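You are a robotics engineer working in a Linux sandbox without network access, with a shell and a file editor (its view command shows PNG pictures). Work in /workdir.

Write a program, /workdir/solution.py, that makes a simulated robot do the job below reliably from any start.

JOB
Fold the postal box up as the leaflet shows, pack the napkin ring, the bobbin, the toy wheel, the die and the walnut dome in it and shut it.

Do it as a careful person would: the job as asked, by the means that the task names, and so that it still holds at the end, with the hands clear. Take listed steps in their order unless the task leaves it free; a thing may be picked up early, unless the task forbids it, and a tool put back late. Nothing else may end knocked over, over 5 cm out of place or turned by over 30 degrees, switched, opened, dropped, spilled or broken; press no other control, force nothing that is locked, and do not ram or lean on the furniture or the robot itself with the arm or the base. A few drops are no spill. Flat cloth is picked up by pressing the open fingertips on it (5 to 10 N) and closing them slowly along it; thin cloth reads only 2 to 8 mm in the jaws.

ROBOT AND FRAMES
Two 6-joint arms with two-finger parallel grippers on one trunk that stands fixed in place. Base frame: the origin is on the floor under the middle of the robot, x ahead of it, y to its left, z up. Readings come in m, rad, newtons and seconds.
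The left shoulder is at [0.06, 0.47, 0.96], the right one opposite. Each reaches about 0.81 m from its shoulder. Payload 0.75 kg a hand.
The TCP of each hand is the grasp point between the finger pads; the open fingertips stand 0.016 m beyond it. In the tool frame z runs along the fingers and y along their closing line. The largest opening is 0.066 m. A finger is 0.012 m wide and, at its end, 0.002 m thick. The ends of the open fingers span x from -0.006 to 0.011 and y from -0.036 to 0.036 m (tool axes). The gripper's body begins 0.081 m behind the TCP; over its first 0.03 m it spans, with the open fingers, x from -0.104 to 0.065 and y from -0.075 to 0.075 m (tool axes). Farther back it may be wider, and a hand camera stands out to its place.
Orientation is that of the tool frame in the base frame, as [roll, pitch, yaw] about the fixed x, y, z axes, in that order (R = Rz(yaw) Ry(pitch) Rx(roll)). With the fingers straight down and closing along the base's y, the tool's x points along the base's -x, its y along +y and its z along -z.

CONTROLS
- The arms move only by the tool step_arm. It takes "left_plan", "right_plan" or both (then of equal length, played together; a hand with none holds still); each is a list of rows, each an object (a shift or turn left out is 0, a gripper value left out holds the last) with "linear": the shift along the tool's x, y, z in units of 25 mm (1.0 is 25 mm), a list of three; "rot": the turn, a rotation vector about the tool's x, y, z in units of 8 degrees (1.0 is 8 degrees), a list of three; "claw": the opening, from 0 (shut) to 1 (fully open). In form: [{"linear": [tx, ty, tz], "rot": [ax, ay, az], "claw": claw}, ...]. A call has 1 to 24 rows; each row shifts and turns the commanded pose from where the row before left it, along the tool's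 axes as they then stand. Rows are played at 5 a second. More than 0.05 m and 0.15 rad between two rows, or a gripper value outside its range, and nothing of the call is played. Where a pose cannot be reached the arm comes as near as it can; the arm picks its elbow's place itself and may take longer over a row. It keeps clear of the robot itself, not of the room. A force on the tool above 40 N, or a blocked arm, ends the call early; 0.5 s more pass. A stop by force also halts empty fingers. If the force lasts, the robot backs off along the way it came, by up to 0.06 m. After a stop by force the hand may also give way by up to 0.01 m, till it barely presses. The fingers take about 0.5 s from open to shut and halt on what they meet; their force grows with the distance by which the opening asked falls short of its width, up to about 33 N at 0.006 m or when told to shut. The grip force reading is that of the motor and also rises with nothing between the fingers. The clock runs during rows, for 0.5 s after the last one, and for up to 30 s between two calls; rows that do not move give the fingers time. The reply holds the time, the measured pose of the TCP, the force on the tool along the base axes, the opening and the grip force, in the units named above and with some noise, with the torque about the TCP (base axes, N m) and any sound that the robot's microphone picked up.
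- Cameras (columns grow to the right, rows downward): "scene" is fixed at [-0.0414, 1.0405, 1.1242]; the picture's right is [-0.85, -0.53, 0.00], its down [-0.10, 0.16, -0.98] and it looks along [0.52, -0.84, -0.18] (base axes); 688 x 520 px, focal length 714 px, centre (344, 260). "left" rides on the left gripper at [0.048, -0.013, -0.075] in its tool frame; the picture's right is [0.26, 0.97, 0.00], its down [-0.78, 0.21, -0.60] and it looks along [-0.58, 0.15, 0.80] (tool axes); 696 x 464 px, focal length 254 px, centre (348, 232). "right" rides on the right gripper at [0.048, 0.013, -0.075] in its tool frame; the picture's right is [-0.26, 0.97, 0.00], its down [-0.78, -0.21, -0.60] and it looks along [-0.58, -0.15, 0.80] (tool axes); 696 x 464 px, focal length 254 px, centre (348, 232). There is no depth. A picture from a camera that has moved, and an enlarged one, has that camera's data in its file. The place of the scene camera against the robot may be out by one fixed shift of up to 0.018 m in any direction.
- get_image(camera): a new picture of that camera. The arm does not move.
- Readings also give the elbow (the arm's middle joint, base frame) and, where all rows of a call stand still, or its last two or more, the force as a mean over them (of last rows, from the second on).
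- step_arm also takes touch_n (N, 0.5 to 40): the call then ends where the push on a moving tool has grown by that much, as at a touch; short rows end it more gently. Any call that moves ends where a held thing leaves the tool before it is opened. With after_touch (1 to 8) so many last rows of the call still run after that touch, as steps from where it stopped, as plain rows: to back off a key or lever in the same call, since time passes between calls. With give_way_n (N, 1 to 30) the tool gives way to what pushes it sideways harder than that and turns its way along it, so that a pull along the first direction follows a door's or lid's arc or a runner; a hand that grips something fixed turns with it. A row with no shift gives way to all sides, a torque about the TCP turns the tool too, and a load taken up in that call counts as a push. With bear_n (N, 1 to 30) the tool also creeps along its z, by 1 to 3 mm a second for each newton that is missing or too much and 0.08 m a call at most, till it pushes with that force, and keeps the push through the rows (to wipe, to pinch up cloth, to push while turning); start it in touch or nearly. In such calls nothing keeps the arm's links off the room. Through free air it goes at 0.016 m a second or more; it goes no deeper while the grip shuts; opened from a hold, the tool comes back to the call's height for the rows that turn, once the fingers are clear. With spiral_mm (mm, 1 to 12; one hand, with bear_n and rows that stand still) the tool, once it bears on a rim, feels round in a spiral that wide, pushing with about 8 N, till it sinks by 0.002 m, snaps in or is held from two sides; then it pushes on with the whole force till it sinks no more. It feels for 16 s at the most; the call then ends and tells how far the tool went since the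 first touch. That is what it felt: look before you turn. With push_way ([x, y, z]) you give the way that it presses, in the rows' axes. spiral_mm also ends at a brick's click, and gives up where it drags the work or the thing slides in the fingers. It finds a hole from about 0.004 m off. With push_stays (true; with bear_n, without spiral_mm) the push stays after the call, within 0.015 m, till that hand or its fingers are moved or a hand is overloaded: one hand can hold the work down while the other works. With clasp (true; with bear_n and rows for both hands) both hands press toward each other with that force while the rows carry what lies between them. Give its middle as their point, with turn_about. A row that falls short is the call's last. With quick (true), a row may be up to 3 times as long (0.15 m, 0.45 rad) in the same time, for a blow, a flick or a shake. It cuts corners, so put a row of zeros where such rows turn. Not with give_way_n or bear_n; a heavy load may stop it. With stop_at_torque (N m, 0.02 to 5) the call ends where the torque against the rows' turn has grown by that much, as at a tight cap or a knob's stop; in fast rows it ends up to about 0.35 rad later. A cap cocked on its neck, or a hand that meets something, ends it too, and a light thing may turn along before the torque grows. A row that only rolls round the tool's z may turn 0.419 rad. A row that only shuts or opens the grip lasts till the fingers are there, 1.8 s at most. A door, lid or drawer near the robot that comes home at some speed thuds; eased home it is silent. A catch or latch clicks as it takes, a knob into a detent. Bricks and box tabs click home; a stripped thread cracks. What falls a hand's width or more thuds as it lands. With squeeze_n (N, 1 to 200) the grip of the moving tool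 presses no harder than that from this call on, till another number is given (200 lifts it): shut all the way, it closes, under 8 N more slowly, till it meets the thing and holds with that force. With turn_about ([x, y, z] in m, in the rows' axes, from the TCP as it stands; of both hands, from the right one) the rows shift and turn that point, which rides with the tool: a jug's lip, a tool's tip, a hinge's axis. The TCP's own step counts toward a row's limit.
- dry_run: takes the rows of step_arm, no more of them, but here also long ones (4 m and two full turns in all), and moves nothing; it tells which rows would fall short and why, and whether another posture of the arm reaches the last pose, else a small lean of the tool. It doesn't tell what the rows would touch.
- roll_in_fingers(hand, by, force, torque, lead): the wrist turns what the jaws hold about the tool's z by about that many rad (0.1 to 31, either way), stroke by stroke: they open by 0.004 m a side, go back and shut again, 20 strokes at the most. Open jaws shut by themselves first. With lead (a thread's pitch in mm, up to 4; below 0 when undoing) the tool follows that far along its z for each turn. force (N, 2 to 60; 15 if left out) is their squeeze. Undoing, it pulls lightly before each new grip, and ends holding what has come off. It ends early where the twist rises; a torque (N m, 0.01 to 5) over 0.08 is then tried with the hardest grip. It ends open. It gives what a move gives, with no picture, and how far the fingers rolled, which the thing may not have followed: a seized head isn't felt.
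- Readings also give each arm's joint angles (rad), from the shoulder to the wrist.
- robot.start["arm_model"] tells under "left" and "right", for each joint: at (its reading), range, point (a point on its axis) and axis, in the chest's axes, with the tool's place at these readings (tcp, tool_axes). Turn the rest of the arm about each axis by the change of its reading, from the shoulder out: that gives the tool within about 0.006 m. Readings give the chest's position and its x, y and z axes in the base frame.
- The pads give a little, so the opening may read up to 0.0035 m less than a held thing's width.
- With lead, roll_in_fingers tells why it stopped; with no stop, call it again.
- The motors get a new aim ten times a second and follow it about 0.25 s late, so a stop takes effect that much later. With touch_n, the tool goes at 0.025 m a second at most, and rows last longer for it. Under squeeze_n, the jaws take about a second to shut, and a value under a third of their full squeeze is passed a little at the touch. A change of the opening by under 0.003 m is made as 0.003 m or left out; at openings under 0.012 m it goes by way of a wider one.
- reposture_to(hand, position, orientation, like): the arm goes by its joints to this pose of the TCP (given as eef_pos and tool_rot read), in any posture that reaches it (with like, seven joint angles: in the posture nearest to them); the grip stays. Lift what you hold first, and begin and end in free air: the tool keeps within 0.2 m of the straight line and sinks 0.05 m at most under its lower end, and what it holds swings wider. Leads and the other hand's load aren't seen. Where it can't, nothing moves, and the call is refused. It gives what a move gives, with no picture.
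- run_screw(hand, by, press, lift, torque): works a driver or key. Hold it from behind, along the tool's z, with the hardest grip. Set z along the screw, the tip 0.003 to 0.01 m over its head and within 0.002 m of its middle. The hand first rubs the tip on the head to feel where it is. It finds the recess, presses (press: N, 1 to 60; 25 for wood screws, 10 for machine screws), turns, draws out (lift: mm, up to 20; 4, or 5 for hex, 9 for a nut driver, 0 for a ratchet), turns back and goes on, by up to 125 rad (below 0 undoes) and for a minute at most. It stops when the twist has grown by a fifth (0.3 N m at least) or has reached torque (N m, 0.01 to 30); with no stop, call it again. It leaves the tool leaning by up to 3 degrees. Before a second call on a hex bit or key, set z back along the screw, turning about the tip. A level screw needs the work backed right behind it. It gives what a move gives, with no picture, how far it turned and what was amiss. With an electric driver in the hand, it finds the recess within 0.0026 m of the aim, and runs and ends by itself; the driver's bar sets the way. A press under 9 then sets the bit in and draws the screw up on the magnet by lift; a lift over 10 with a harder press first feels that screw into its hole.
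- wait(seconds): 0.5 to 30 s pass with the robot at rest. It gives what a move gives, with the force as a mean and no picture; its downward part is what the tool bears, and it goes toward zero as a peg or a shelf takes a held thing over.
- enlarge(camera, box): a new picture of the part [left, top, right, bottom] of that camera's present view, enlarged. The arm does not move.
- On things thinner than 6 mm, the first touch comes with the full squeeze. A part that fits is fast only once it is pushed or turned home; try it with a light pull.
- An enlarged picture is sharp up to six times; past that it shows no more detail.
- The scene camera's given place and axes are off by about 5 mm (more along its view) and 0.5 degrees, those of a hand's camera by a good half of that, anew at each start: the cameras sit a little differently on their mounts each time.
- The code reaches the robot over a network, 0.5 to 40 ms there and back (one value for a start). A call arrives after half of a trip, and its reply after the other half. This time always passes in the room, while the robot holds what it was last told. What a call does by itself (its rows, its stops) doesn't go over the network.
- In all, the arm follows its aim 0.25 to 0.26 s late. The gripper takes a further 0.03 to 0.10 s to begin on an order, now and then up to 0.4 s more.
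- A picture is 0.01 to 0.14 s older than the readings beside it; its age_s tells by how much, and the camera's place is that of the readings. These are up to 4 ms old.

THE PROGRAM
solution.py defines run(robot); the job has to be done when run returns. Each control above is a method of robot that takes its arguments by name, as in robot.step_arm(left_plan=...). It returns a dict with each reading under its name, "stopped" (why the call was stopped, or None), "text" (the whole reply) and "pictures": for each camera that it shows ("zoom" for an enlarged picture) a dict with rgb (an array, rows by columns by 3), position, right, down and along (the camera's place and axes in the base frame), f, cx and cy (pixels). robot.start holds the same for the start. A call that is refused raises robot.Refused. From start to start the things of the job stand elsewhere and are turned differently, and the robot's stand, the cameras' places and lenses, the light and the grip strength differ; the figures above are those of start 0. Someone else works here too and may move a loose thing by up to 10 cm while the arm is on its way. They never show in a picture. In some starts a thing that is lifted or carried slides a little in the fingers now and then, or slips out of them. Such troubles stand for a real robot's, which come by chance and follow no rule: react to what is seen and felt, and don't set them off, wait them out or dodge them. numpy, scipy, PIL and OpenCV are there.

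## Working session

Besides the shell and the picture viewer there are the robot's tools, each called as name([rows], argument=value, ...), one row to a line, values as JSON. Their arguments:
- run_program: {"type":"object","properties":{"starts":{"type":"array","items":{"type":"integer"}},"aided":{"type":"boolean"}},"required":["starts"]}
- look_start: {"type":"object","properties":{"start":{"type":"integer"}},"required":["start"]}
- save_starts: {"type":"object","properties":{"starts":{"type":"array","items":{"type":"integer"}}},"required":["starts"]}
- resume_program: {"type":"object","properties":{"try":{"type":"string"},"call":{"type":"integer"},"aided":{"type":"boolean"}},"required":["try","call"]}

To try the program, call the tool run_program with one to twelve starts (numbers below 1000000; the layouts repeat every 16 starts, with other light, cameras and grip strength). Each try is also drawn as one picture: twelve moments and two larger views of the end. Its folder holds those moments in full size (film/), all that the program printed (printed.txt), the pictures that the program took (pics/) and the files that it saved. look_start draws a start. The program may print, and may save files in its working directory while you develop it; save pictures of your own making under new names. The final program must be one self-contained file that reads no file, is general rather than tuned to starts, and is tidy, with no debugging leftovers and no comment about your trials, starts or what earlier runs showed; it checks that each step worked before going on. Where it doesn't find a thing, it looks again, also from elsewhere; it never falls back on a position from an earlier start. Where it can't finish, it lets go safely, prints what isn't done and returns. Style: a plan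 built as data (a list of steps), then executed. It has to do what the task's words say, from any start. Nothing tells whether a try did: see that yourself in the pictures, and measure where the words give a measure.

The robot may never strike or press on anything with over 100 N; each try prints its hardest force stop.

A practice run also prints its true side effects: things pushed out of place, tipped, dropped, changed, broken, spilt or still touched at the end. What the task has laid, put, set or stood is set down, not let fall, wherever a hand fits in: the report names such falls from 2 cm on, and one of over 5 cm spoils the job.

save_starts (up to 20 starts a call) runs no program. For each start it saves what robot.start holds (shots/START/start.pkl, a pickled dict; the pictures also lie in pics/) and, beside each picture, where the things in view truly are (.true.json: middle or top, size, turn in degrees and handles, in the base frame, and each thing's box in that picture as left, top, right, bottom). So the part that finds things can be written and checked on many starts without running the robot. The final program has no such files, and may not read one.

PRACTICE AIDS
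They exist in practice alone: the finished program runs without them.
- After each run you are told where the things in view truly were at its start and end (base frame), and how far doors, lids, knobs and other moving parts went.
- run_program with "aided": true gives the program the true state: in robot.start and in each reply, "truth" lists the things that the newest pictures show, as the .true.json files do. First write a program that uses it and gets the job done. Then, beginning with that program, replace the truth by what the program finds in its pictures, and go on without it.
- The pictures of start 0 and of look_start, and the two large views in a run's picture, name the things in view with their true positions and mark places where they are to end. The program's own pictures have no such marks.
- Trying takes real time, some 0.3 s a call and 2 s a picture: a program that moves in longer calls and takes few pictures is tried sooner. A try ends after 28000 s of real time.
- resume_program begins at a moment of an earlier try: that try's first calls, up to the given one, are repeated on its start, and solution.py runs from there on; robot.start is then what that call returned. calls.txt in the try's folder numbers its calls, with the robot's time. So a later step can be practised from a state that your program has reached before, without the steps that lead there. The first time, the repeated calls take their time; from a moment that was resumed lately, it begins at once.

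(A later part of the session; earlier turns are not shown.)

```bash
cd /workdir; ls; wc src/*.py; ls dev; cat solution.py
```

```text
dev
pics
runs
shots
solution.py
src
start0
summ.py
    90    385   2404 src/a_math.py
    95    591   4447 src/b_card.py
   238   1790  12847 src/c_vision.py
   277   1993  14845 src/d_arm.py
   154   1046   7405 src/e_space.py
   305   2164  16655 src/f_world.py
   158   1253   9121 src/g_survey.py
   161   1191   9263 src/h_things.py
   262   1879  13984 src/i_fold.py
   636   4005  31419 src/j_two.py
   193   1301   9941 src/k_items.py
   325   2334  19105 src/l_plan.py
    82    417   3572 src/m_run.py
  2976  20349 155008 total
__pycache__
base.py
cal1.pkl
cal1.py
cal2.py
cal3.py
card.py
dry.py
dryall.sh
ed.py
env1.py
exp.py
fake.py
fing1.py
fl.py
gap.py
geo1.py
geo2.py
geo3.py
id.py
id2.py
id3.py
jl.py
jl2.py
lg.py
lib.py
mont.py
mount.py
o.sh
plot.py
prim.py
prim2.py
prim3.py
prim4.py
prim5.py
prim6.py
prim7.py
prim8.py
recal.py
reg.py
reg2.py
rig.py
s.sh
sc2.py
selfcol.py
shots.py
show.sh
stand.py
true_poses.npy
views.py
vis.py
import sys; sys.path.insert(0,'/workdir/dev')
from rig import *
def run(robot):
    w,k=begin(robot,'096_start2',571,maxfails=2,scene=True); go(w,k,30,levels={28:2,29:2})
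```

```bash
cd /workdir; cat src/h_things.py
```

```text
# ---------------------------------------------------------------- finding the things

PROFILES = {"napkin ring": [((16, 0), (19, 0), (21, 9), (21, 19), (19, 28), (16, 28))],     # radius and height, mm
            "bobbin": [((17, 0), (17, 3)), ((11, 0), (11, 32)), ((17, 29), (17, 32))],
            "toy wheel": [((20.5, 0), (20.5, 16)), ((8, 0), (8, 20))],
            "die": [((21, 0), (21, 30))],
            "walnut dome": [((20, 0), (20, 12), (16, 21), (10, 28))]}
LOOKS = {"napkin ring": (-0.6, 0.24, -1.5), "bobbin": (-0.04, 0.57, -0.14), "toy wheel": (0.22, 0.2, -0.1),
         "die": (0.22, 0.16, 0), "walnut dome": (-0.24, 0.3, -0.1)}                         # as Search.looks gives them


def circle(step, start=0.0):
    return np.array([level(start + a * DEG) for a in range(0, 361, step)])


def item_bodies(name, at, floor=TABLE):
    """A thing's convex parts."""
    rim = circle(90, at[2] + np.pi / 4) if name == "die" else circle(20)
    arcs = [rim[k:k + 3] for k in range(0, 18, 2)] if name == "napkin ring" else [rim]
    return [np.vstack([(arc * radius + UP * height) * MM for radius, height in part]) + np.r_[at[:2], floor]
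            for part in PROFILES[name] for arc in arcs]


class Search:
    """A hand's picture, prepared for finding the named things on the table or on the card."""

    def __init__(self, world, hand, view, names, q=None):
        arm, self.world, self.view = world.arms[hand], world, view
        self.camera, corners = world.camera(hand, arm.pose(q)), np.array(list(product((-1, 1), repeat=3)))
        solids = world.fixed + world.other_arm(hand) * (q is None)
        known = [np.maximum(c + corners * half @ R.T, (-9, -9, TABLE)) for c, R, half, _ in solids]
        for name, at in {**world.items, **world.packed}.items():
            known += item_bodies(name, at) * (name not in names)
        card = view.mask(*world.to_box(self.camera), world.angles, 1)
        known = grown(view.drawn(*self.camera, known), 4) | grown(card, 4) & grown(1 - card, 4)
        known |= grown(finger_mask(view, arm, arm.width if q is None else OPEN), 12)
        known[:8] = known[-8:] = known[:, :8] = known[:, -8:] = 1
        foreign, plain = ramp(view.warmth, -0.3, -0.05), (card > known) & (view.warmth > 0.3)
        if plain.any():
            red = np.log(cv2.GaussianBlur(view.pic["rgb"].astype("f4"), (0, 0), 1.5) + 4) @ np.float32([1, -1.6, 0.6])
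            red, pale = red - np.median(red[plain]), np.percentile(view.warmth[plain], 30) - view.warmth
            glow = ramp(view.light / np.median(view.light[plain]), 1.1, 1.3) * ramp(-pale, 0.08, 0.14)
            foreign = np.where(card, np.max([ramp(red, 0.04, 0.08), ramp(pale, 0.05, 0.11), glow], 0), foreign)
        self.evidence = (2 * foreign - 1) * (1 - known)

    def window(self, name, at):
        """The part of the picture round a thing, with the thing's silhouette and a band round it."""
        mask = self.view.drawn(*self.camera, item_bodies(name, at))
        x, y, width, height = cv2.boundingRect(mask)
        band = max(2, (width + height) // 18)
        part = np.s_[max(y - band, 0):y + height + band, max(x - band, 0):x + width + band]
        return part, mask[part] > 0, grown(mask[part], band) > mask[part]

    def score(self, name, at):
        part, mask, band = self.window(name, at)
        return (self.evidence[part][mask].sum() - self.evidence[part][band].sum()) / max(mask.sum() + band.sum(), 60)

    def fit(self, name, at, steps=(6, 3, 1.5, 0.7)):
        """The place near another where a thing's silhouette fits best, and how well (up to 1)."""
        turns = np.arange(0, 90 if name == "die" else 1, 15) * DEG
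        best = max((self.score(name, np.r_[at[:2], yaw]), *at[:2], yaw) for yaw in turns)
        moves = np.diag([MM, MM, 2.5 * DEG])[:2 + (name == "die")]
        for step in steps:
            for _ in range(4):
                best, last = max(best, *((self.score(name, to), *to) for to in best[1:] + step * np.r_[moves, -moves])), best
                if best == last:
                    break
        return best[0], np.array(best[1:])

    def looks(self, name, at):
        """A thing's brightness against the table's, its warmth, and the brightness of its top's middle against the rest."""
        part, mask, band = self.window(name, at)
        light, warmth, known = np.log(self.view.light[part] + 4), self.view.warmth[part], self.evidence[part] != 0
        top = self.view.drawn(*self.camera, [np.r_[at[:2], TABLE + ITEMS[name][1] * MM] + 8 * MM * circle(60)])[part] > 0
        own = np.percentile(light[mask & known], 75)
        return own - np.percentile(light[band], 80), np.median(warmth[mask & known]), np.median(light[top]) - own if top.any() else 0

    def judge(self, names, near):
        """For each name: how badly it suits the blob at a place, how well its silhouette fits, and where."""
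        fits = [(name, *self.fit(name, near, (6, 3, 1.5))) for name in names]
        unlike = [np.subtract(self.looks(name, at), LOOKS[name]) ** 2 @ (12, 70, 4) if score > 0.3 else 9 for name, score, at in fits]
        return [(25 * (1 - score) + min(cost, 9), score, at) for cost, (_, score, at) in zip(unlike, fits)]

    def sightings(self, names):
        """What is made of each blob."""
        plane = on_table(self.view, self.camera[0] - UP * 0.014, self.camera[1], self.evidence)[0]
        free = (distance(GRID, [self.world.table]) < -0.008) & (distance(GRID + UP * 0.014, self.world.fixed) > 0.008)
        for _ in range(len(ITEMS) + 3):
            score, at, _ = best_spot(plane, [(0, shape([circle(20) * 0.02]))], free)
            if score < 0.3:
                break
            free &= np.linalg.norm(GRID[..., :2] - at, axis=2) > 0.03
            yield self.judge(names, at)


def identify(world, names, sightings, least=0.55):
    """Give the things the sightings that suit them best. Gives the names that are left without a good one."""
    blobs = []
    for best, sighting in sorted(((min(fits, key=lambda fit: fit[0]), fits) for fits in sightings), key=lambda both: both[0][0]):
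        if all(np.linalg.norm((best[2] - at)[:2]) > 0.03 for at, _ in blobs):
            blobs.append((best[2], sighting))
    costs = np.array([[fit[0] for fit in sighting] for _, sighting in blobs]).reshape(-1, len(names))
    fits = {names[j]: blobs[i][1][j] for i, j in zip(*linear_sum_assignment(costs))}
    note_items(world, fits)
    world.items.update({name: at for name, (_, score, at) in fits.items() if score > least})
    return [name for name in names if name not in fits or fits[name][1] <= least]


def find_items(world, names, near=None):
    """Look for these things round where they were last seen, or else near a place, and then all over the table."""
    pts = GRID[::8, ::8].reshape(-1, 3)
    pts = pts[(distance(pts, [world.table]) < -0.01) & (distance(pts + UP * 0.02, world.fixed) > 0.01)]
    unseen, sightings, missing = np.ones(len(pts)), [], names
    for attempt, least in enumerate((0.72, 0.66, 0.6, 0.55, 0.5, 0.45, 0.45)):
        last = np.array([world.items.get(name, near)[:2] for name in missing])
        hands = sorted(HANDS, key=lambda hand: np.linalg.norm(shoulder(hand)[:2] - last.mean(0)) + 0.1 * (hand == "left"))
        hand, apart = hands[attempt % 3 == 2], np.linalg.norm(pts[:, None, :2] - last, axis=2)
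        world.rest(world.arms[hand].other.hand)
        worth = unseen * np.exp(-apart / (0.04 + 0.025 * attempt)).sum(1)
        view, shows = overlook(world, hand, pts, worth, 0.28 + 0.02 * attempt, TABLE + 0.13)
        unseen *= 1 - 0.85 * shows
        if view:
            world.match(hand, view, searches=())
            sightings += Search(world, hand, view, names).sightings(names)
        missing = identify(world, names, sightings, least)
        if not missing:
            break
    for name in names:
        if name in world.items and world.boxed(world.items[name]):
            world.packed[name] = world.items.pop(name)
        elif name in missing:
            raise Failed(f"the {name} is not to be seen")


def spot(world, hand, name):
    """Measure a thing's place from close by. If it is gone, or is another thing, find all anew."""
    was, names = world.items[name], list(world.items)
    search = Search(world, hand, View(world.picture(hand)), [name])
    score, at = search.fit(name, was)
    costs = {other: fit[0] for other, fit in zip(names, search.judge(names, at))}
    note_spot(world, name, score, at, costs)
    if score > 0.55 and costs[name] < min(costs.values()) + 3:
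        world.items[name] = at
    else:
        find_items(world, names)
        raise Moved(f"the {name} was not where it had been seen")


def survey(world):
    """Find everything, and with that the errors of both arms."""
    views, names = first_looks(world), list(ITEMS)
    for hand in (views[-1][0], world.arms[views[-1][0]].other.hand, None):
        world.items = {}
        find_room(world, views)
        identify(world, names, [fits for by, q, view in views for fits in Search(world, by, view, names, q).sightings(names)])
        if hand:
            world.rest(world.arms[hand].other.hand)
            world.inspect(hand)
    find_items(world, names, world.to_base((X_ * 0.3, np.eye(3)))[0])
```

```bash
cd /workdir; cat src/f_world.py src/m_run.py
```

```text
# ---------------------------------------------------------------- what the robot knows

LOCAL = np.r_[[0.7 * MM] * 3, [0.2 * DEG] * 3]                  # pose error that changes from place to place
ARM_ERRORS = np.r_[np.array([1.2, 0.6, 0.9, 3.5, 2, 3]) * DEG, [1 * MM] * 3, [2.5 * MM] * 3, LOCAL]
HANDS = ("left", "right")
SIGHT = unit([-0.13, 0, 1])                                     # where a hand camera sees clear of the fingers
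ITEMS = {"napkin ring": (42, 28), "bobbin": (34, 32), "toy wheel": (41, 20), "die": (30, 30),
         "walnut dome": (40, 28)}                               # width and height, mm


def arm_covariance(hand):
    """The covariance of an arm's errors. Its joints' offsets turn the hand far more than they shift it."""
    P, J = np.diag(ARM_ERRORS ** 2), forward(hand, np.array([0.7, 0.6, 1.4, 0, 1.1, 0.7]))[2][:3]
    shift = np.c_[J, np.zeros((3, 12))]
    return P - P @ shift.T @ np.linalg.solve(shift @ P @ shift.T + np.eye(3) * (5 * MM) ** 2, shift @ P)


def box_frame(place):
    """Origin and axes of the box frame for a place (x, y, heading), or for many."""
    x, y, heading = np.moveaxis(np.asarray(place, float), -1, 0)
    c, s, zero = np.cos(heading), np.sin(heading), 0 * x
    B = np.stack([np.stack(row, -1) for row in ((c, -s, zero), (s, c, zero), (zero, zero, zero + 1))], -2)
    return np.stack([x, y, zero + TABLE + HALF], -1), B


def rest_pose(hand):
    return tool_at(np.r_[shoulder(hand)[:2] + (0.22, 0), 1.08], -UP, Y_, 0, OPEN)


def item_solid(name, at, floor=TABLE):
    width, height = np.array(ITEMS[name]) * MM
    radius = width / 2 * (1.35 if name == "die" else 1)
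    return block((-radius, -radius, 0), (radius, radius, height), origin=np.r_[at[:2], floor], corner=radius)


def spreads(angles, free, spread):
    """How far each panel may be from where it is believed to be."""
    loose = {NAMES[k] for name in free for k in CARRIED[name]} | {name for name in angles if abs(angles[name]) > 4 * DEG}
    return np.array([spread if name in free else 4 if "ear" in name and PANELS[name]["parent"] in loose else
                     1.2 if name in loose else 0.4 for name in NAMES[1:]]) * DEG


class World:
    """The arms, the box and the things round it; one filter follows the arms' errors and the box's place."""

    def __init__(self, robot):
        self.robot = robot
        self.x = np.zeros(39)
        self.P = block_diag(*map(arm_covariance, HANDS), np.zeros((3, 3)))
        self.arms = {hand: Arm(robot, hand, self.x[18 * k:18 * k + 18]) for k, hand in enumerate(HANDS)}
        self.arms["left"].other, self.arms["right"].other = self.arms["right"], self.arms["left"]
        self.angles = dict.fromkeys(NAMES[1:], 0.0)
        self.table = None                                       # the top as a solid
        self.fixed = list(ROBOT)                                # solids to keep clear of
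        self.items = {}                                         # x, y and turn of each thing that lies on the table
        self.packed = {}                                        # the same of each that lies in the box

    @property
    def place(self):
        return self.x[36:]

    def to_base(self, pose):
        t, B = box_frame(self.place)
        return (t + B @ pose[0], B @ pose[1], *pose[2:])

    def to_box(self, pose):
        t, B = box_frame(self.place)
        return ((pose[0] - t) @ B, B.T @ pose[1], *pose[2:])

    def point_in_box(self, at):
        t, B = box_frame(self.place)
        return (at - t) @ B

    def boxed(self, at):
        """Whether a place of the table lies between the box's four walls."""
        return self.angles["front wall"] > 60 * DEG and np.abs(self.point_in_box(np.r_[at[:2], 0])[:2]).max() < 0.078

    def disturbed(self, shift=5 * MM, spin=2 * DEG):
        """The box may have moved by about so much."""
        self.P[36:, 36:] += np.diag([shift, shift, spin]) ** 2

    def shift(self, place):
        """The box, and what is in it, has gone to another place."""
        local = {name: self.point_in_box(np.r_[at[:2], 0]) for name, at in self.packed.items()}
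        self.place[:] = place
        for name, at in local.items():
            self.packed[name][:2] = self.to_base((at, np.eye(3)))[0][:2]

    def camera(self, hand, pose=None):
        """Where a hand's camera is, or would be at a pose of the tool."""
        arm = self.arms[hand]
        p, R = pose[:2] if pose else arm.pose()
        return p + R @ arm.mount[0], R @ arm.mount[1]

    def picture(self, hand):
        return self.robot.get_image(camera=hand)["pictures"][hand]

    def fit(self, hand, view, angles, free=(), spread=8):
        """Fit the card's silhouette in a hand's picture. Gives the fit and what the filter needs to take it in."""
        arm, k = self.arms[hand], 18 * HANDS.index(hand)
        keep, arm.travel, near = np.exp(-arm.travel / 0.7), 0.0, slice(k + 12, k + 18)
        self.x[near] *= keep
        self.P[near] *= keep
        self.P[:, near] *= keep
        self.P[near, near] += np.diag(LOCAL ** 2) * (1 - keep ** 2)
        (p, R), (t, B), c = arm.pose(), box_frame(self.place), self.camera(hand)[0]
        H, lever = np.zeros((6, 39)), np.eye(6)
        lever[:3, 3:] = -skew(c - p)
        H[:, k:k + 6], H[:, near] = lever @ forward(hand, arm.q)[2], lever
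        H[:3, k + 6:k + 9], H[:3, k + 9:k + 12] = R, np.eye(3)
        H[0, 36] = H[1, 37] = H[5, 38] = -1
        H[:3, 38] = -cross(UP, c - t)
        H = np.vstack([B.T @ H[:3], B.T @ H[3:]])
        prior = np.diag(np.r_[np.zeros(6), spreads(angles, free, spread)] ** 2)
        prior[:6, :6] = S = H @ self.P @ H.T + np.diag([0.2 * MM] * 3 + [0.05 * DEG] * 3) ** 2
        fit = view.fit(*self.to_box(self.camera(hand)), angles, prior)
        return fit and dict(fit, gain=self.P @ H.T @ np.linalg.inv(S), prior=S)

    def take_in(self, fit):
        self.x += fit["gain"] @ fit["x"][:6]
        self.P -= fit["gain"] @ (fit["prior"] - fit["cov"][:6, :6]) @ fit["gain"].T
        self.angles = fit["angles"]

    # ---- moves in free air

    def obstacles(self, hand, but=None, arms=True, thick=4 * MM):
        """All solids that this arm has to keep clear of; with no thickness given to the card, the box is left out."""
        t, B = box_frame(self.place)
        solids = [(t + B @ c, B @ R, half, 0) for c, R, half, _ in panel_solids(self.angles, thick)]
        solids = self.fixed + (solids + [item_solid(*item) for item in self.packed.items()]) * (thick > 0)
        solids += [item_solid(name, at) for name, at in self.items.items() if name != but]
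        return solids + self.other_arm(hand) * arms

    def other_arm(self, hand):
        other = self.arms[hand].other
        links = link_points(other.hand, other.q, *other.pose())
        return [block(at - 0.035, at + 0.035) for at in links] + hand_solids(*other.pose(), other.width)

    def crowded(self, hand, pose):
        """Whether the other arm is in the way of a hand that goes to this pose."""
        return distance(placed(BODY, *pose[:2]), self.other_arm(hand)).min() < 0.05

    def gaps(self, hand, p, R, opening):
        """How far the arm stays from everything at each of these tool poses."""
        solids = self.obstacles(hand)
        pts = np.concatenate([placed(BODY, p, R), fingers_at(p, R, opening)], -2)
        links = link_points(hand, np.nan_to_num(self.arms[hand].joints_for(p, R)), p, R)
        return np.minimum(np.minimum(distance(pts, solids), pts[..., 2] - TABLE).min(-1),
                          distance(links, solids).min(-1) - 0.035)

    def travel(self, hand, pose):
        """Bring a hand to a pose (p, R, opening) of the base frame, over whatever stands between."""
        arm = self.arms[hand]
        start, end = arm.goal, arm.joints_for(*pose[:2])
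        if np.isnan(end).any():
            raise Failed(f"out of the {hand} arm's reach")
        best = None
        for up in (0, 0.12, 0.25, 0.4, 0.6, 0.85):
            for back in (0, 0.35, 0.7)[:3 if up else 1]:
                lift = up * np.array([0, -1, back, 0, 0.3 * back, 0])
                corners = np.array([start, lifted(start, lift), lifted(end, lift), end])
                qs = np.vstack([np.linspace(a, b, int(np.abs(b - a).max() / 0.06) + 2)
                                for a, b in zip(corners, corners[1:])])
                p, R = (np.array(part) for part in zip(*map(arm.pose, qs)))
                gaps = self.gaps(hand, p, R, max(arm.width, pose[2]))
                ends = np.min([gaps[k] + 0.3 * np.linalg.norm(p - p[k], axis=1) + 0.015 * np.abs(qs - qs[k]).max(1)
                               for k in (0, -1)], 0)
                short = (np.minimum(ends - 3 * MM, 35 * MM) - gaps).max()
                if best is None or short < best[0] - 2 * MM:
                    best = short, gaps.min() - min(gaps[0], gaps[-1], 0), corners[1:]
            if best[0] <= 0:
                break
        if best[1] < -2 * MM:
            raise Failed(f"the {hand} arm has no free way")
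        arm.swing(best[2], pose[2])

    def ferry(self, hand, name, start, end, lowest):
        """Carry a thing between two holds, round the raised lid and no higher than need be; it ends at a least height."""
        arm, solids = self.arms[hand], self.obstacles(hand, name)
        (p0, R0), (p1, R1), ups = start, end, np.array([15, 30, 46, 62]) * MM
        spin = wrap(np.arctan2(*(R1 @ R0.T)[1::-1, 0]))
        tip0, tip1, ts = p0 + R0 @ TIP, p1 + R1 @ TIP, np.linspace(0, 1, 25)[:, None]
        side, best = cross(UP, unit(tip1 - tip0 + 1e-6)), (-9, None)
        for bulge, whole in product((0, 0.06, -0.06, 0.12, -0.12, 0.2, -0.2), (0, -np.sign(spin))):
            tips = tip0 + (tip1 - tip0) * ts + side * bulge * np.sin(np.pi * ts)
            R = box_frame(ts * UP * (spin + 2 * np.pi * whole))[1] @ R0
            p = tips - R @ TIP + ups[:, None, None] * UP
            load = tips * [1, 1, 0] + (TABLE + ups[:, None, None] + 0.034) * UP
            gaps = np.min([distance(placed(BODY, p, R), solids).min(2) - 0.012, distance(load, solids) - 0.034,
                           distance(fingers_at(p, R, arm.width), solids).min(2) - 0.005], 0)
            k = np.minimum(gaps, 0.005).argmax(0)
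            k[-1] = max(k[-1], np.searchsorted(ups, lowest))
            k = np.max([np.pad(k, 2, "edge")[n:n + len(k)] for n in range(5)], 0), np.arange(len(k))
            q = arm.joints_for(p[k], R)
            if joint_margin(q) > -0.05 and np.abs(q[-1] - arm.joints_for(p[k][-1], R1)).max() < 0.1:
                score = min(gaps[k].min(), 0.004) - 0.01 * abs(bulge) - 0.002 * abs(whole)
                best = max(best, (score, list(zip(p[k], R))), key=lambda option: option[0])
        if best[0] < -0.012:
            raise Failed(f"there is no way to carry the {name}")
        arm.move(best[1][:1], step=8 * MM, rest=0)
        arm.move(best[1][2::2], step=25 * MM, spin=8 * DEG, free=True)

    def rest(self, hand):
        """Draw an arm back over the robot's deck."""
        if np.linalg.norm(self.arms[hand].pose()[0] - rest_pose(hand)[0]) > 0.03:
            self.travel(hand, rest_pose(hand))

    def vantages(self, hand, target, reach, tilts, lowest=0.0):
        """Tool poses from which a hand's camera sees a point from so far, with how far the joints have to go."""
        arm = self.arms[hand]
        sights = [leaning(tilt * DEG, level(side * DEG)) for tilt in tilts for side in range(0, 360, 30 if tilt else 360)]
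        clear = axes(SIGHT, arm.mount[1][:, 0]).T
        R = np.array([axes(sight, level(yaw * DEG)) @ clear for sight in sights for yaw in range(0, 360, 20)])
        p = target - reach * R @ SIGHT - R @ arm.mount[0]
        q = arm.joints_for(p, R)
        far = (np.abs(q - arm.goal) * [1, 1, 1, 0.5, 0.5, 0.5]).max(1)
        i = np.flatnonzero((joint_margin(q[:, None]) > 0.08) & (p[:, 2] > lowest))
        i = i[self.gaps(hand, p[i], R[i], OPEN) > 0.025] if len(i) else i
        return [((p[k], R[k], OPEN), far[k]) for k in i[np.argsort(far[i])]]

    # ---- looking at the box

    def explain(self, hand, view, free, spread):
        """The better of two fits: from the believed angles, and from those that cover most of the card."""
        fit = self.fit(hand, view, self.angles, free, spread)
        if free and (spread > 5 or not (fit and fit["sound"])):
            camera = (fit["c"], fit["R"]) if fit and fit["sound"] else self.to_box(self.camera(hand))
            angles = view.scan(*camera, fit["angles"] if fit and fit["sound"] else self.angles, list(free))
            other = self.fit(hand, view, angles, free, 8)
            if other and (not fit or (other["sound"], other["cover"] - 150) > (fit["sound"], fit["cover"])):
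                return other
        return fit

    def match(self, hand, view, free=(), spread=8, searches=((0.04, 9), (0.14, 45))):
        """Take in what a picture shows of the box, searching for it if need be. Tells whether it was made out."""
        fit, kept = self.explain(hand, view, free, spread), (self.place.copy(), self.P.copy())
        for span, swing in searches:
            if fit and fit["sound"]:
                break
            score, place = search_box(view, *self.camera(hand), self.angles, kept[0], span, swing)
            if score > 0.25:
                self.shift(place)
                self.disturbed(12 * MM, 4 * DEG)
                fit = self.explain(hand, view, free, spread)
                if not (fit and fit["sound"] and fit["count"] > 70):
                    self.shift(kept[0])
                    fit, self.P = None, kept[1].copy()
        seen(self, hand, fit, free)
        if fit and fit["sound"]:
            self.take_in(fit)
        return bool(fit and fit["sound"])

    def look(self, hand, free=(), held=()):
        """Check and refine the box's place from where the hand is; held are the bodies in its fingers."""
        view, was = View(self.picture(hand)), self.place.copy()
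        view.hide(grown(view.drawn(*self.camera(hand), held), 10))
        if not self.match(hand, view, free, 3):
            card, ground = view.cover(*self.to_box(self.camera(hand)), self.angles)
            if ground > 0.12 * card + 1000:
                raise Moved("the box is not where it was")
        if np.linalg.norm((self.place - was) * [1, 1, 0.15]) > 0.022:
            raise Moved("the box has moved")

    def viewpoints(self, hand, free):
        """Poses to see the box from, first those that tell most about its place and these panels' angles."""
        arm, options, (t, B) = self.arms[hand], [], box_frame(self.place)
        pts = edge_points(self.angles, np.isin(EDGE_PANEL, CARRIED[free[-1]] if free else range(8)))[0]
        screens = [((c - t) @ B, B.T @ R, *size) for c, R, *size in self.fixed + self.other_arm(hand)]
        sweep = [block((-0.3, -0.08, 0), (0.1, 0.08, 0.22), B, t)] * ("lid" in free)
        for reach in (0.24, 0.32):
            near = self.vantages(hand, t + B @ pts.mean(0) * 0.8, reach, (0, 18, 36, 52), TABLE + 0.11)
            near = [(pose, far) for pose, far in near if distance(fingers_at(*pose), sweep).min() > 0][:130]
            for pose, far in near[:10] + near[10::3]:
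                camera = self.to_box(self.camera(hand, pose))
                options.append((arm.view.doubt(*camera, self.angles, free, screens) + 0.8 * far, pose))
        return sorted(options, key=lambda option: option[0])

    def inspect(self, hand, free=()):
        """Measure the box's place and these panels' angles, from elsewhere and with the other hand if need be."""
        tried = []
        for attempt, hand in enumerate([hand, hand, self.arms[hand].other.hand, hand]):
            if attempt:
                self.rest(self.arms[hand].other.hand)
            if attempt == 3:
                self.rest(hand)
                self.search_scene()
            options = [option for option in self.viewpoints(hand, free)
                       if all(np.linalg.norm(option[1][0] - at) > 0.1 for at in tried[-2:] * (attempt < 3))]
            if options:
                self.travel(hand, options[0][1])
                tried.append(options[0][1][0])
                if measure(self, hand, free, options[0][0]):
                    return
        raise Failed("the box can't be made out")

    def search_scene(self):
        """Find the box anew with the scene camera."""
        view = View(self.picture("scene"))
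        score, place = search_box(view, *stated_camera(view.pic), self.angles, self.place, 0.9, 180)
        if score < 0.2:
            raise Failed("the box is not to be seen")
        self.shift(place)
        self.disturbed(40 * MM, 8 * DEG)


# ---------------------------------------------------------------- the job

def make_plan():
    plan = [Fold(f"{side} side", *angles) for side in ("right", "left") for angles in ((24, 30), (55, 68), (84, 89, True))]
    plan += [Ear(f"{side} {end} ear") for end in ("front", "back") for side in ("right", "left")]
    plan += [Fold("inner wall", 16, 21), Bend("inner wall", 40, 54), Fold("inner wall", 74, 84, True)]
    plan += [Bend("front wall", 13, 21), Lock()]
    plan += [Fold(f"{side} lid wing", *angles) for side in ("right", "left") for angles in ((50, 68), (88, 94, True))]
    plan += [Fold("lid flap", 25, 54, True), Fold("lid flap", 50, 56, True)]
    return plan + [Lift(), Raise(), *map(Pack, ITEMS), Shut(), Home()]


def let_go(world):
    """After a mishap: take the weight off, open the fingers and lift the hands clear, a pinning hand last."""
    for arm in sorted(world.arms.values(), key=lambda arm: abs(arm.width - 4 * MM) < MM):
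        p, R = arm.pose()
        if arm.load or arm.tip()[2] > TABLE + 0.1 and world.gaps(arm.hand, p[None], R[None], arm.width)[0] > 0.01:
            continue
        back = unit(UP - R[:, 2])
        try:
            arm.opening = arm.width if arm.squeeze < 5 else arm.opening
            arm.move([(p + UP * 4 * MM, R)])
            arm.grip(min(OPEN, arm.width + 0.014 * (arm.squeeze > 2)), squeeze_n=200)
            arm.move([(p + back * 0.03, R), (p + back * 0.05 + UP * 0.035, R)], step=12 * MM)
        except (Failed, world.robot.Refused):
            with suppress(Failed, world.robot.Refused):
                arm.grip(min(OPEN, arm.width + 0.014 * (arm.squeeze > 2)), squeeze_n=200)
                arm.swing(arm.q - [0, 0.2, 0, 0, 0, 0])


def take_stock(world, step):
    """Find out anew how the box and the things lie."""
    let_go(world)
    world.disturbed(15 * MM, 6 * DEG)
    near, far = sorted(HANDS, key=lambda hand: np.linalg.norm(world.arms[hand].tip()[:2] - world.place[:2]))
    world.rest(far)
    world.inspect(near, step.panels)
    if world.items:
        find_items(world, list(world.items))


def carry_out(world, planner, steps):
    """Do the first of these steps, and try again till the pictures show it done."""
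    step, tries, unsure = steps[0], 0.0, False
    while unsure or not step.done(world):
        if tries >= step.tries + unsure:
            raise Failed(f"could not {step.what}")
        way = None
        try:
            if unsure:
                take_stock(world, step)
                unsure = False
                continue
            way = planner.prepare(steps)
            if way.role is None:
                world.rest(HANDS[way.hand == "left"])
            step.do(world, way, *[planner] * isinstance(step, Pack))
            tries += 1
        except (Failed, world.robot.Refused) as trouble:
            print(f"Trying to {step.what}: {trouble}.")
            tries, unsure = tries + getattr(trouble, "weight", 1), True
            if way and not isinstance(trouble, Moved):
                planner.distrust(step, way)


def run(robot):
    world, plan = World(robot), make_plan()
    try:
        survey(world)
        planner = Planner(world)
        while plan:
            carry_out(world, planner, plan)
            del plan[0]
        print("The box is folded, packed and shut.")
    except (Failed, robot.Refused) as trouble:
        print(f"Giving up: {trouble}. Not done: {'; '.join(step.what for step in plan)}.")
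        let_go(world)
    for hand in HANDS:
        with suppress(Failed, robot.Refused):
            world.rest(hand)
```

```bash
cd /workdir; cat src/k_items.py; cat dev/shots.py; cat dev/s.sh; cat dev/o.sh
```

```text
# ---------------------------------------------------------------- carrying the things

GRIPS = {"napkin ring": (15, 7), "bobbin": (28, 10), "toy wheel": (12, 5), "die": (17, 7),
         "walnut dome": (10, 3)}                                # height of the hold and the tips' way past it, mm
LEANS = (0, 12, -12, 24, -24, 34, -34, 42, -42, 49, -49)
YAWS = np.arange(0, 360, 15) * DEG


def holding(name, at, lean, yaws, floor=TABLE):
    """Tool poses that hold a thing standing at a place, closing along each of the yaws."""
    R = box_frame(np.outer(yaws, UP))[1] @ axes(-UP, X_) @ turn(Y_ * lean * DEG)
    height, past = np.array(GRIPS[name]) * MM
    return np.asarray(at)[..., None, :2] @ np.eye(2, 3) + UP * (floor + height) + R @ (UP * past - TIP), R


def hovering(p, R):
    """Where the tool waits over a hold, with the thing in its camera's sight."""
    return p + UP * 0.04 - R[..., 2] * 0.025


def hold_scores(world, hand, name, at, lean, yaws, opening, floor=TABLE, card=True):
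    """How well a hand can hold a thing at a place, at each yaw; 1 is ample."""
    p, R = holding(name, at, lean, yaws, floor)
    p, R = np.stack([p, hovering(p, R)], 1), np.stack([R, R], 1)
    q = world.arms[hand].joints_for(p, R)
    score = np.minimum(joint_margin(q) / 0.12, 1.3)
    i = np.flatnonzero(score > 0)
    if len(i):
        solids = world.obstacles(hand, but=name, arms=False, thick=HALF * card)
        gaps = [distance(placed(BODY, p[i], R[i]), solids) / 0.02, distance(fingers_at(p[i], R[i], opening), solids) / 0.006,
                (distance(link_points(hand, q[i], p[i], R[i]), solids) - 0.035) / 0.02,
                (placed(CORNERS, p[i], R[i])[..., 2] - TABLE) / 0.02]
        score[i] = np.min([score[i], *(gap.min((1, 2)) for gap in gaps)], 0)
    return score - (lean / 75) ** 2


def pick_yaws(world, name):
    """The ways in which the fingers may close on a thing, and what each costs. They set a die square by themselves."""
    if name != "die":
        return YAWS, 0
    askew = np.tile([0, 8, -8, 16, -16], 4)
    return world.items[name][2] + (np.repeat(range(0, 360, 90), 5) + askew) * DEG, (askew / 28) ** 2


def picks(world, name, card=True):
    """The scores and yaws of each hand and lean that can pick a thing up."""
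    found, (yaws, cost) = {}, pick_yaws(world, name)
    for hand, lean in product(HANDS, LEANS):
        opening = min(OPEN, ITEMS[name][0] * MM + 0.022)
        score = hold_scores(world, hand, name, world.items[name], lean, yaws, opening, card=card) - cost
        if score.max() > 0:
            found[hand, lean] = score, yaws
    return found


def transport(world, name, options, to, floor=TABLE):
    """The best (score, hand, lean, yaw at the thing, yaw at the place) to bring a thing to a place."""
    best = (0, None)
    for (hand, lean), (first, yaws) in options.items():
        if first.max() > best[0]:
            second = hold_scores(world, hand, name, to, lean, YAWS, ITEMS[name][0] * MM + 0.008, floor)
            arm = world.arms[hand]
            qa, qb = (np.nan_to_num(arm.joints_for(*holding(name, at, lean, y)))
                      for at, y in ((world.items[name], yaws), (to, YAWS)))
            far = 0.1 * np.abs(qa[:, None] - qb).max(2) + 0.02 * np.abs(qa - arm.goal).max(1)[:, None]
            score = np.minimum(first[:, None], second) / (1 + far)
            i, j = np.unravel_index(score.argmax(), score.shape)
            if score[i, j] > best[0]:
                best = score[i, j], hand, lean, yaws[i], YAWS[j]
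    return best if best[1] else None


def carry(world, name, to, slot=None):
    """Bring a thing to a place on the table, or to a slot in the box. If that fails, it is set down where it was."""
    width, floor = ITEMS[name][0] * MM, TABLE + 2 * HALF * (slot is not None)
    choice = transport(world, name, picks(world, name), to, floor)
    if choice is None:
        raise Failed(f"no hand can bring the {name} there")
    _, hand, lean, yaw, last_yaw = choice
    arm, was, low = world.arms[hand], world.items[name].copy(), 0.0

    def pose(at, yaw, level_of, up=0.0):
        p, R = holding(name, at, lean, [yaw], level_of)
        return p[0] + UP * (up + low), R[0]

    def set_down(at, yaw, level_of):
        arm.move([pose(at, yaw, level_of, 12 * MM)], free=True)
        arm.move([pose(at, yaw, level_of, -MM)], step=3 * MM)
        arm.load = None
        arm.grip(min(OPEN, arm.width + 0.009), squeeze_n=200)
        world.items[name] = np.r_[at[:2], yaw]
        if world.boxed(at):
            world.packed[name] = world.items.pop(name)
        p, R = pose(at, yaw, level_of)
        arm.move([(p + UP * 0.035, R), (hovering(p, R), R)], step=10 * MM)
        note(world, arm, "left " + name, 2)

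    world.rest(arm.other.hand)
    p, R = pose(was, yaw, TABLE)
    world.travel(hand, (hovering(p, R), R, OPEN))
    spot(world, hand, name)
    at = world.items[name]
    if np.linalg.norm((at - was)[:2]) > 15 * MM:
        raise Moved(f"the {name} has moved")
    if name == "die":
        askew = wrap(4 * (at[2] - yaw)) / 4
        yaw += askew - np.clip(askew, -16 * DEG, 16 * DEG)
    arm.move([(*pose(at, yaw, TABLE, 0.03), min(OPEN, width + 0.022))], free=True)
    arm.move([pose(at, yaw, TABLE)], free=True)
    arm.grip(0, squeeze_n=18)
    note(world, arm, "took " + name, 2)
    if not width - 14 * MM < arm.width < width + 6 * MM:
        raise Failed(f"the {name} is not in the fingers")
    low, arm.load = arm.pose()[0][2] - pose(at, yaw, TABLE)[0][2], (name, arm.width)
    try:
        world.ferry(hand, name, pose(at, yaw, TABLE), pose(to, last_yaw, TABLE), 0.05 * (slot is not None))
        if slot is not None:
            heading = world.place[2]
            world.look(hand, held=[body + arm.tip() * UP - UP * (TABLE + GRIPS[name][0] * MM) for body in item_bodies(name, arm.tip())])
            to, last_yaw = world.to_base((np.r_[slot, 0], np.eye(3)))[0], last_yaw + world.place[2] - heading
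        set_down(to, last_yaw, floor)
    except Failed:
        if name in world.items:
            world.items[name] = np.r_[arm.tip()[:2], 0]
        if arm.load:
            arm.opening, (p, R) = 0.0, arm.pose()
            arm.move([(p * [1, 1, 0] + UP * pose(at, yaw, TABLE, 0.062)[0][2], R)])
            world.ferry(hand, name, raised(arm.pose(), -0.062), pose(at, yaw, TABLE), 0)
            set_down(at, yaw, TABLE)
        raise
    return hand


class Pack:
    """Set a thing down in the box. The things stand like the five on a die, so the fingers fit between them."""

    tries, panels = 5, ()
    SLOTS = {"napkin ring": (-38, -34), "bobbin": (-3, 0), "toy wheel": (-38, 34), "die": (32, -34), "walnut dome": (32, 34)}

    def __init__(self, name):
        self.name, self.what, self.slot = name, f"pack the {name}", np.array(self.SLOTS[name]) * MM
        self.known = {}

    def done(self, world):
        return self.name in world.packed

    def result(self, angles):
        return angles

    def ways(self, angles):
        before = list(self.SLOTS.items())[:list(ITEMS).index(self.name)]
        walls, ways = panel_solids(angles, 2.5 * MM), []
        others = walls + [item_solid(name, np.array(slot) * MM, HALF) for name, slot in before]
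        for lean in LEANS:
            for pose in zip(*holding(self.name, self.slot, lean, YAWS[::2], HALF), [(ITEMS[self.name][0] + 8) * MM] * 12):
                ways.append(Way([raised(pose, 0.06), pose], (lean / 70) ** 2, [(*self.slot, 0)], lean=lean))
        return [way for way in ways if way.room(walls) > 6 * MM and way.room((), others) > MM]

    def fetching(self, world, angles, places):
        """For each hand and lean, how well the thing can be picked up with the box at each place."""
        (t, B), walls, scores = box_frame(places), panel_solids(angles, HALF), {}
        near = np.flatnonzero(np.linalg.norm(places[:, :2] - world.items[self.name][:2], axis=1) < 0.34)
        for key, (score, yaws) in picks(world, self.name, card=False).items():
            best = np.argsort(-score)[:8]
            p, R = holding(self.name, world.items[self.name], key[1], yaws[best])
            pts = np.concatenate([placed(CORNERS, p, R), fingers_at(p, R, OPEN)[:, FINGER_CORNERS]], 1)
            gaps = distance((pts[:, None] - t[near, None]) @ B[near], walls).min(2)
            scores[key] = np.full(len(places), score.max())
            scores[key][near] = np.minimum(score[best, None], gaps / 0.02 - 0.3).max(0)
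        return scores

    def scores(self, world, ways, angles, places):
        """How well the thing can be packed with the box at each place: in one go, or by taking it anew on the way."""
        def put():
            return {(hand, lean): np.max([fitness(way, hand, places, world, world.fixed) for way in ways if way.lean == lean], 0)
                    for hand in HANDS for lean in {way.lean for way in ways}}

        puts = remembered(self.known, (places,), put)
        takes = remembered(self.known, (places, *world.items.values()), lambda: self.fetching(world, angles, places))
        none = [np.full(len(places), -1.0)]
        anew = np.minimum(np.max([*takes.values(), *none], 0), np.max([puts[key] for key in puts if abs(key[1]) < 30] + none, 0))
        return np.max([np.minimum(takes[key], puts[key]) for key in takes if key in puts] + [anew * 0.6], 0)

    def do(self, world, way, planner):
        others = [world.point_in_box(np.r_[at[:2], 0])[:2] for at in world.packed.values()] + [(1, 1)]
        slots = np.array([self.SLOTS[self.name], *self.SLOTS.values(), *product(range(-50, 41, 5), range(-45, 46, 5))]) * MM
        slot = slots[np.minimum(cKDTree(others).query(slots)[0], 0.044).argmax()]
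        to = world.to_base((np.r_[slot, 0], np.eye(3)))[0]
        if (transport(world, self.name, picks(world, self.name), to, TABLE + 2 * HALF) or [0])[0] < ENOUGH / 2:
            planner.bring_nearer(self.name, to)
        carry(world, self.name, to, slot)
"""logged pictures with the state they were taken in"""
from lib import *
from stand import room_from_truth
_S=pickle.load(open('/workdir/shots/3/start.pkl','rb'))
class _R: start=_S
def shots(pattern):
    for d in sorted(glob.glob(f'/workdir/runs/{pattern}*/')):
        try: L=pickle.load(open(d+'shots.pkl','rb'))
        except Exception: continue
        for s in L: s['dir']=d; s['id']=d.split('/')[-2].replace('_start','.')+f":{s['n']}"; yield s
def shot(i):
    r,n=i.split(':'); return next(s for s in shots(r.replace('.','_start')) if s['id']==i)
def load(s):
    w=World(_R); w.x[:]=s['x']; w.P=s['P'].copy(); w.angles=dict(s['angles']); a=w.arms[s['hand']]
    a.q,a.width,a.mount,a.travel=s['q'],s['width'],s['mount'],s['travel']; a.goal=a.q.copy()
    w.items,w.packed=s.get('items',({},{}))
    return w,dict(s['pic'],rgb=cv2.imread(s['dir']+f"p{s['n']:04d}.png")[...,::-1].copy())
def true_angles(s): return {**s['angles'],**{k[11:]:t['now']*DEG for k,t in s['truth'].items() if 'now' in t and k[11:] in PANELS}}
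def overlay(view,c,R,angles,im=None,col=(255,255,0)):
    im=view.pic['rgb'].copy() if im is None else im
    i,px,n,b=view.edges(c,R,angles)
    for p,k in zip(px,b): cv2.circle(im,tuple(map(int,(p*4).round())),4,(255,0,255) if k else col,-1,shift=2)
    return im
def sheet(ims,name,cols=2,scale=1):
    ims=[cv2.resize(i,None,fx=scale,fy=scale,interpolation=cv2.INTER_AREA) for i in ims]; ims+=[ims[0]*0]*(-len(ims)%cols)
    cv2.imwrite(name,np.vstack([np.hstack(ims[i:i+cols]) for i in range(0,len(ims),cols)])[...,::-1])
def label(im,t): cv2.putText(im,t,(4,22),0,.7,(0,0,0),4); cv2.putText(im,t,(4,22),0,.7,(255,255,255),1); return im
def overlay(view,c,R,angles,im=None,col=(255,255,0)):
    im=view.pic['rgb'].copy() if im is None else im
    px=view.slopes(c,R,angles,(),*view.outline(c,R,angles))[1]
    for p in px: cv2.circle(im,tuple(map(int,(p*4).round())),4,col,-1,shift=2)
    return im
def evid(v): return np.dstack([(128+127*v.evidence).astype('u1')]*3)
#!/bin/bash
# s.sh run call k1 [levels] [opts]
cat > /workdir/solution.py <<F
import sys; sys.path.insert(0,'/workdir/dev')
from rig import *
def run(robot):
    w,k=begin(robot,'$1',$2,${5:-maxfails=1}); go(w,k,$3,levels={$4})
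F
#!/bin/bash
# o.sh run [exclude-regex]
for f in /workdir/runs/$1*/out.txt; do echo "== $f"; grep -Ev "look [lr].*good (1.00|0.9)${2:+|$2}" $f | sed -E 's/ [rl] tips//; s/\. /  /g; s/\.\]/]/g; s/  +/ /g; s/\[ /[/g; s/ \]/]/g' | cut -c1-${W:-150}; done
```

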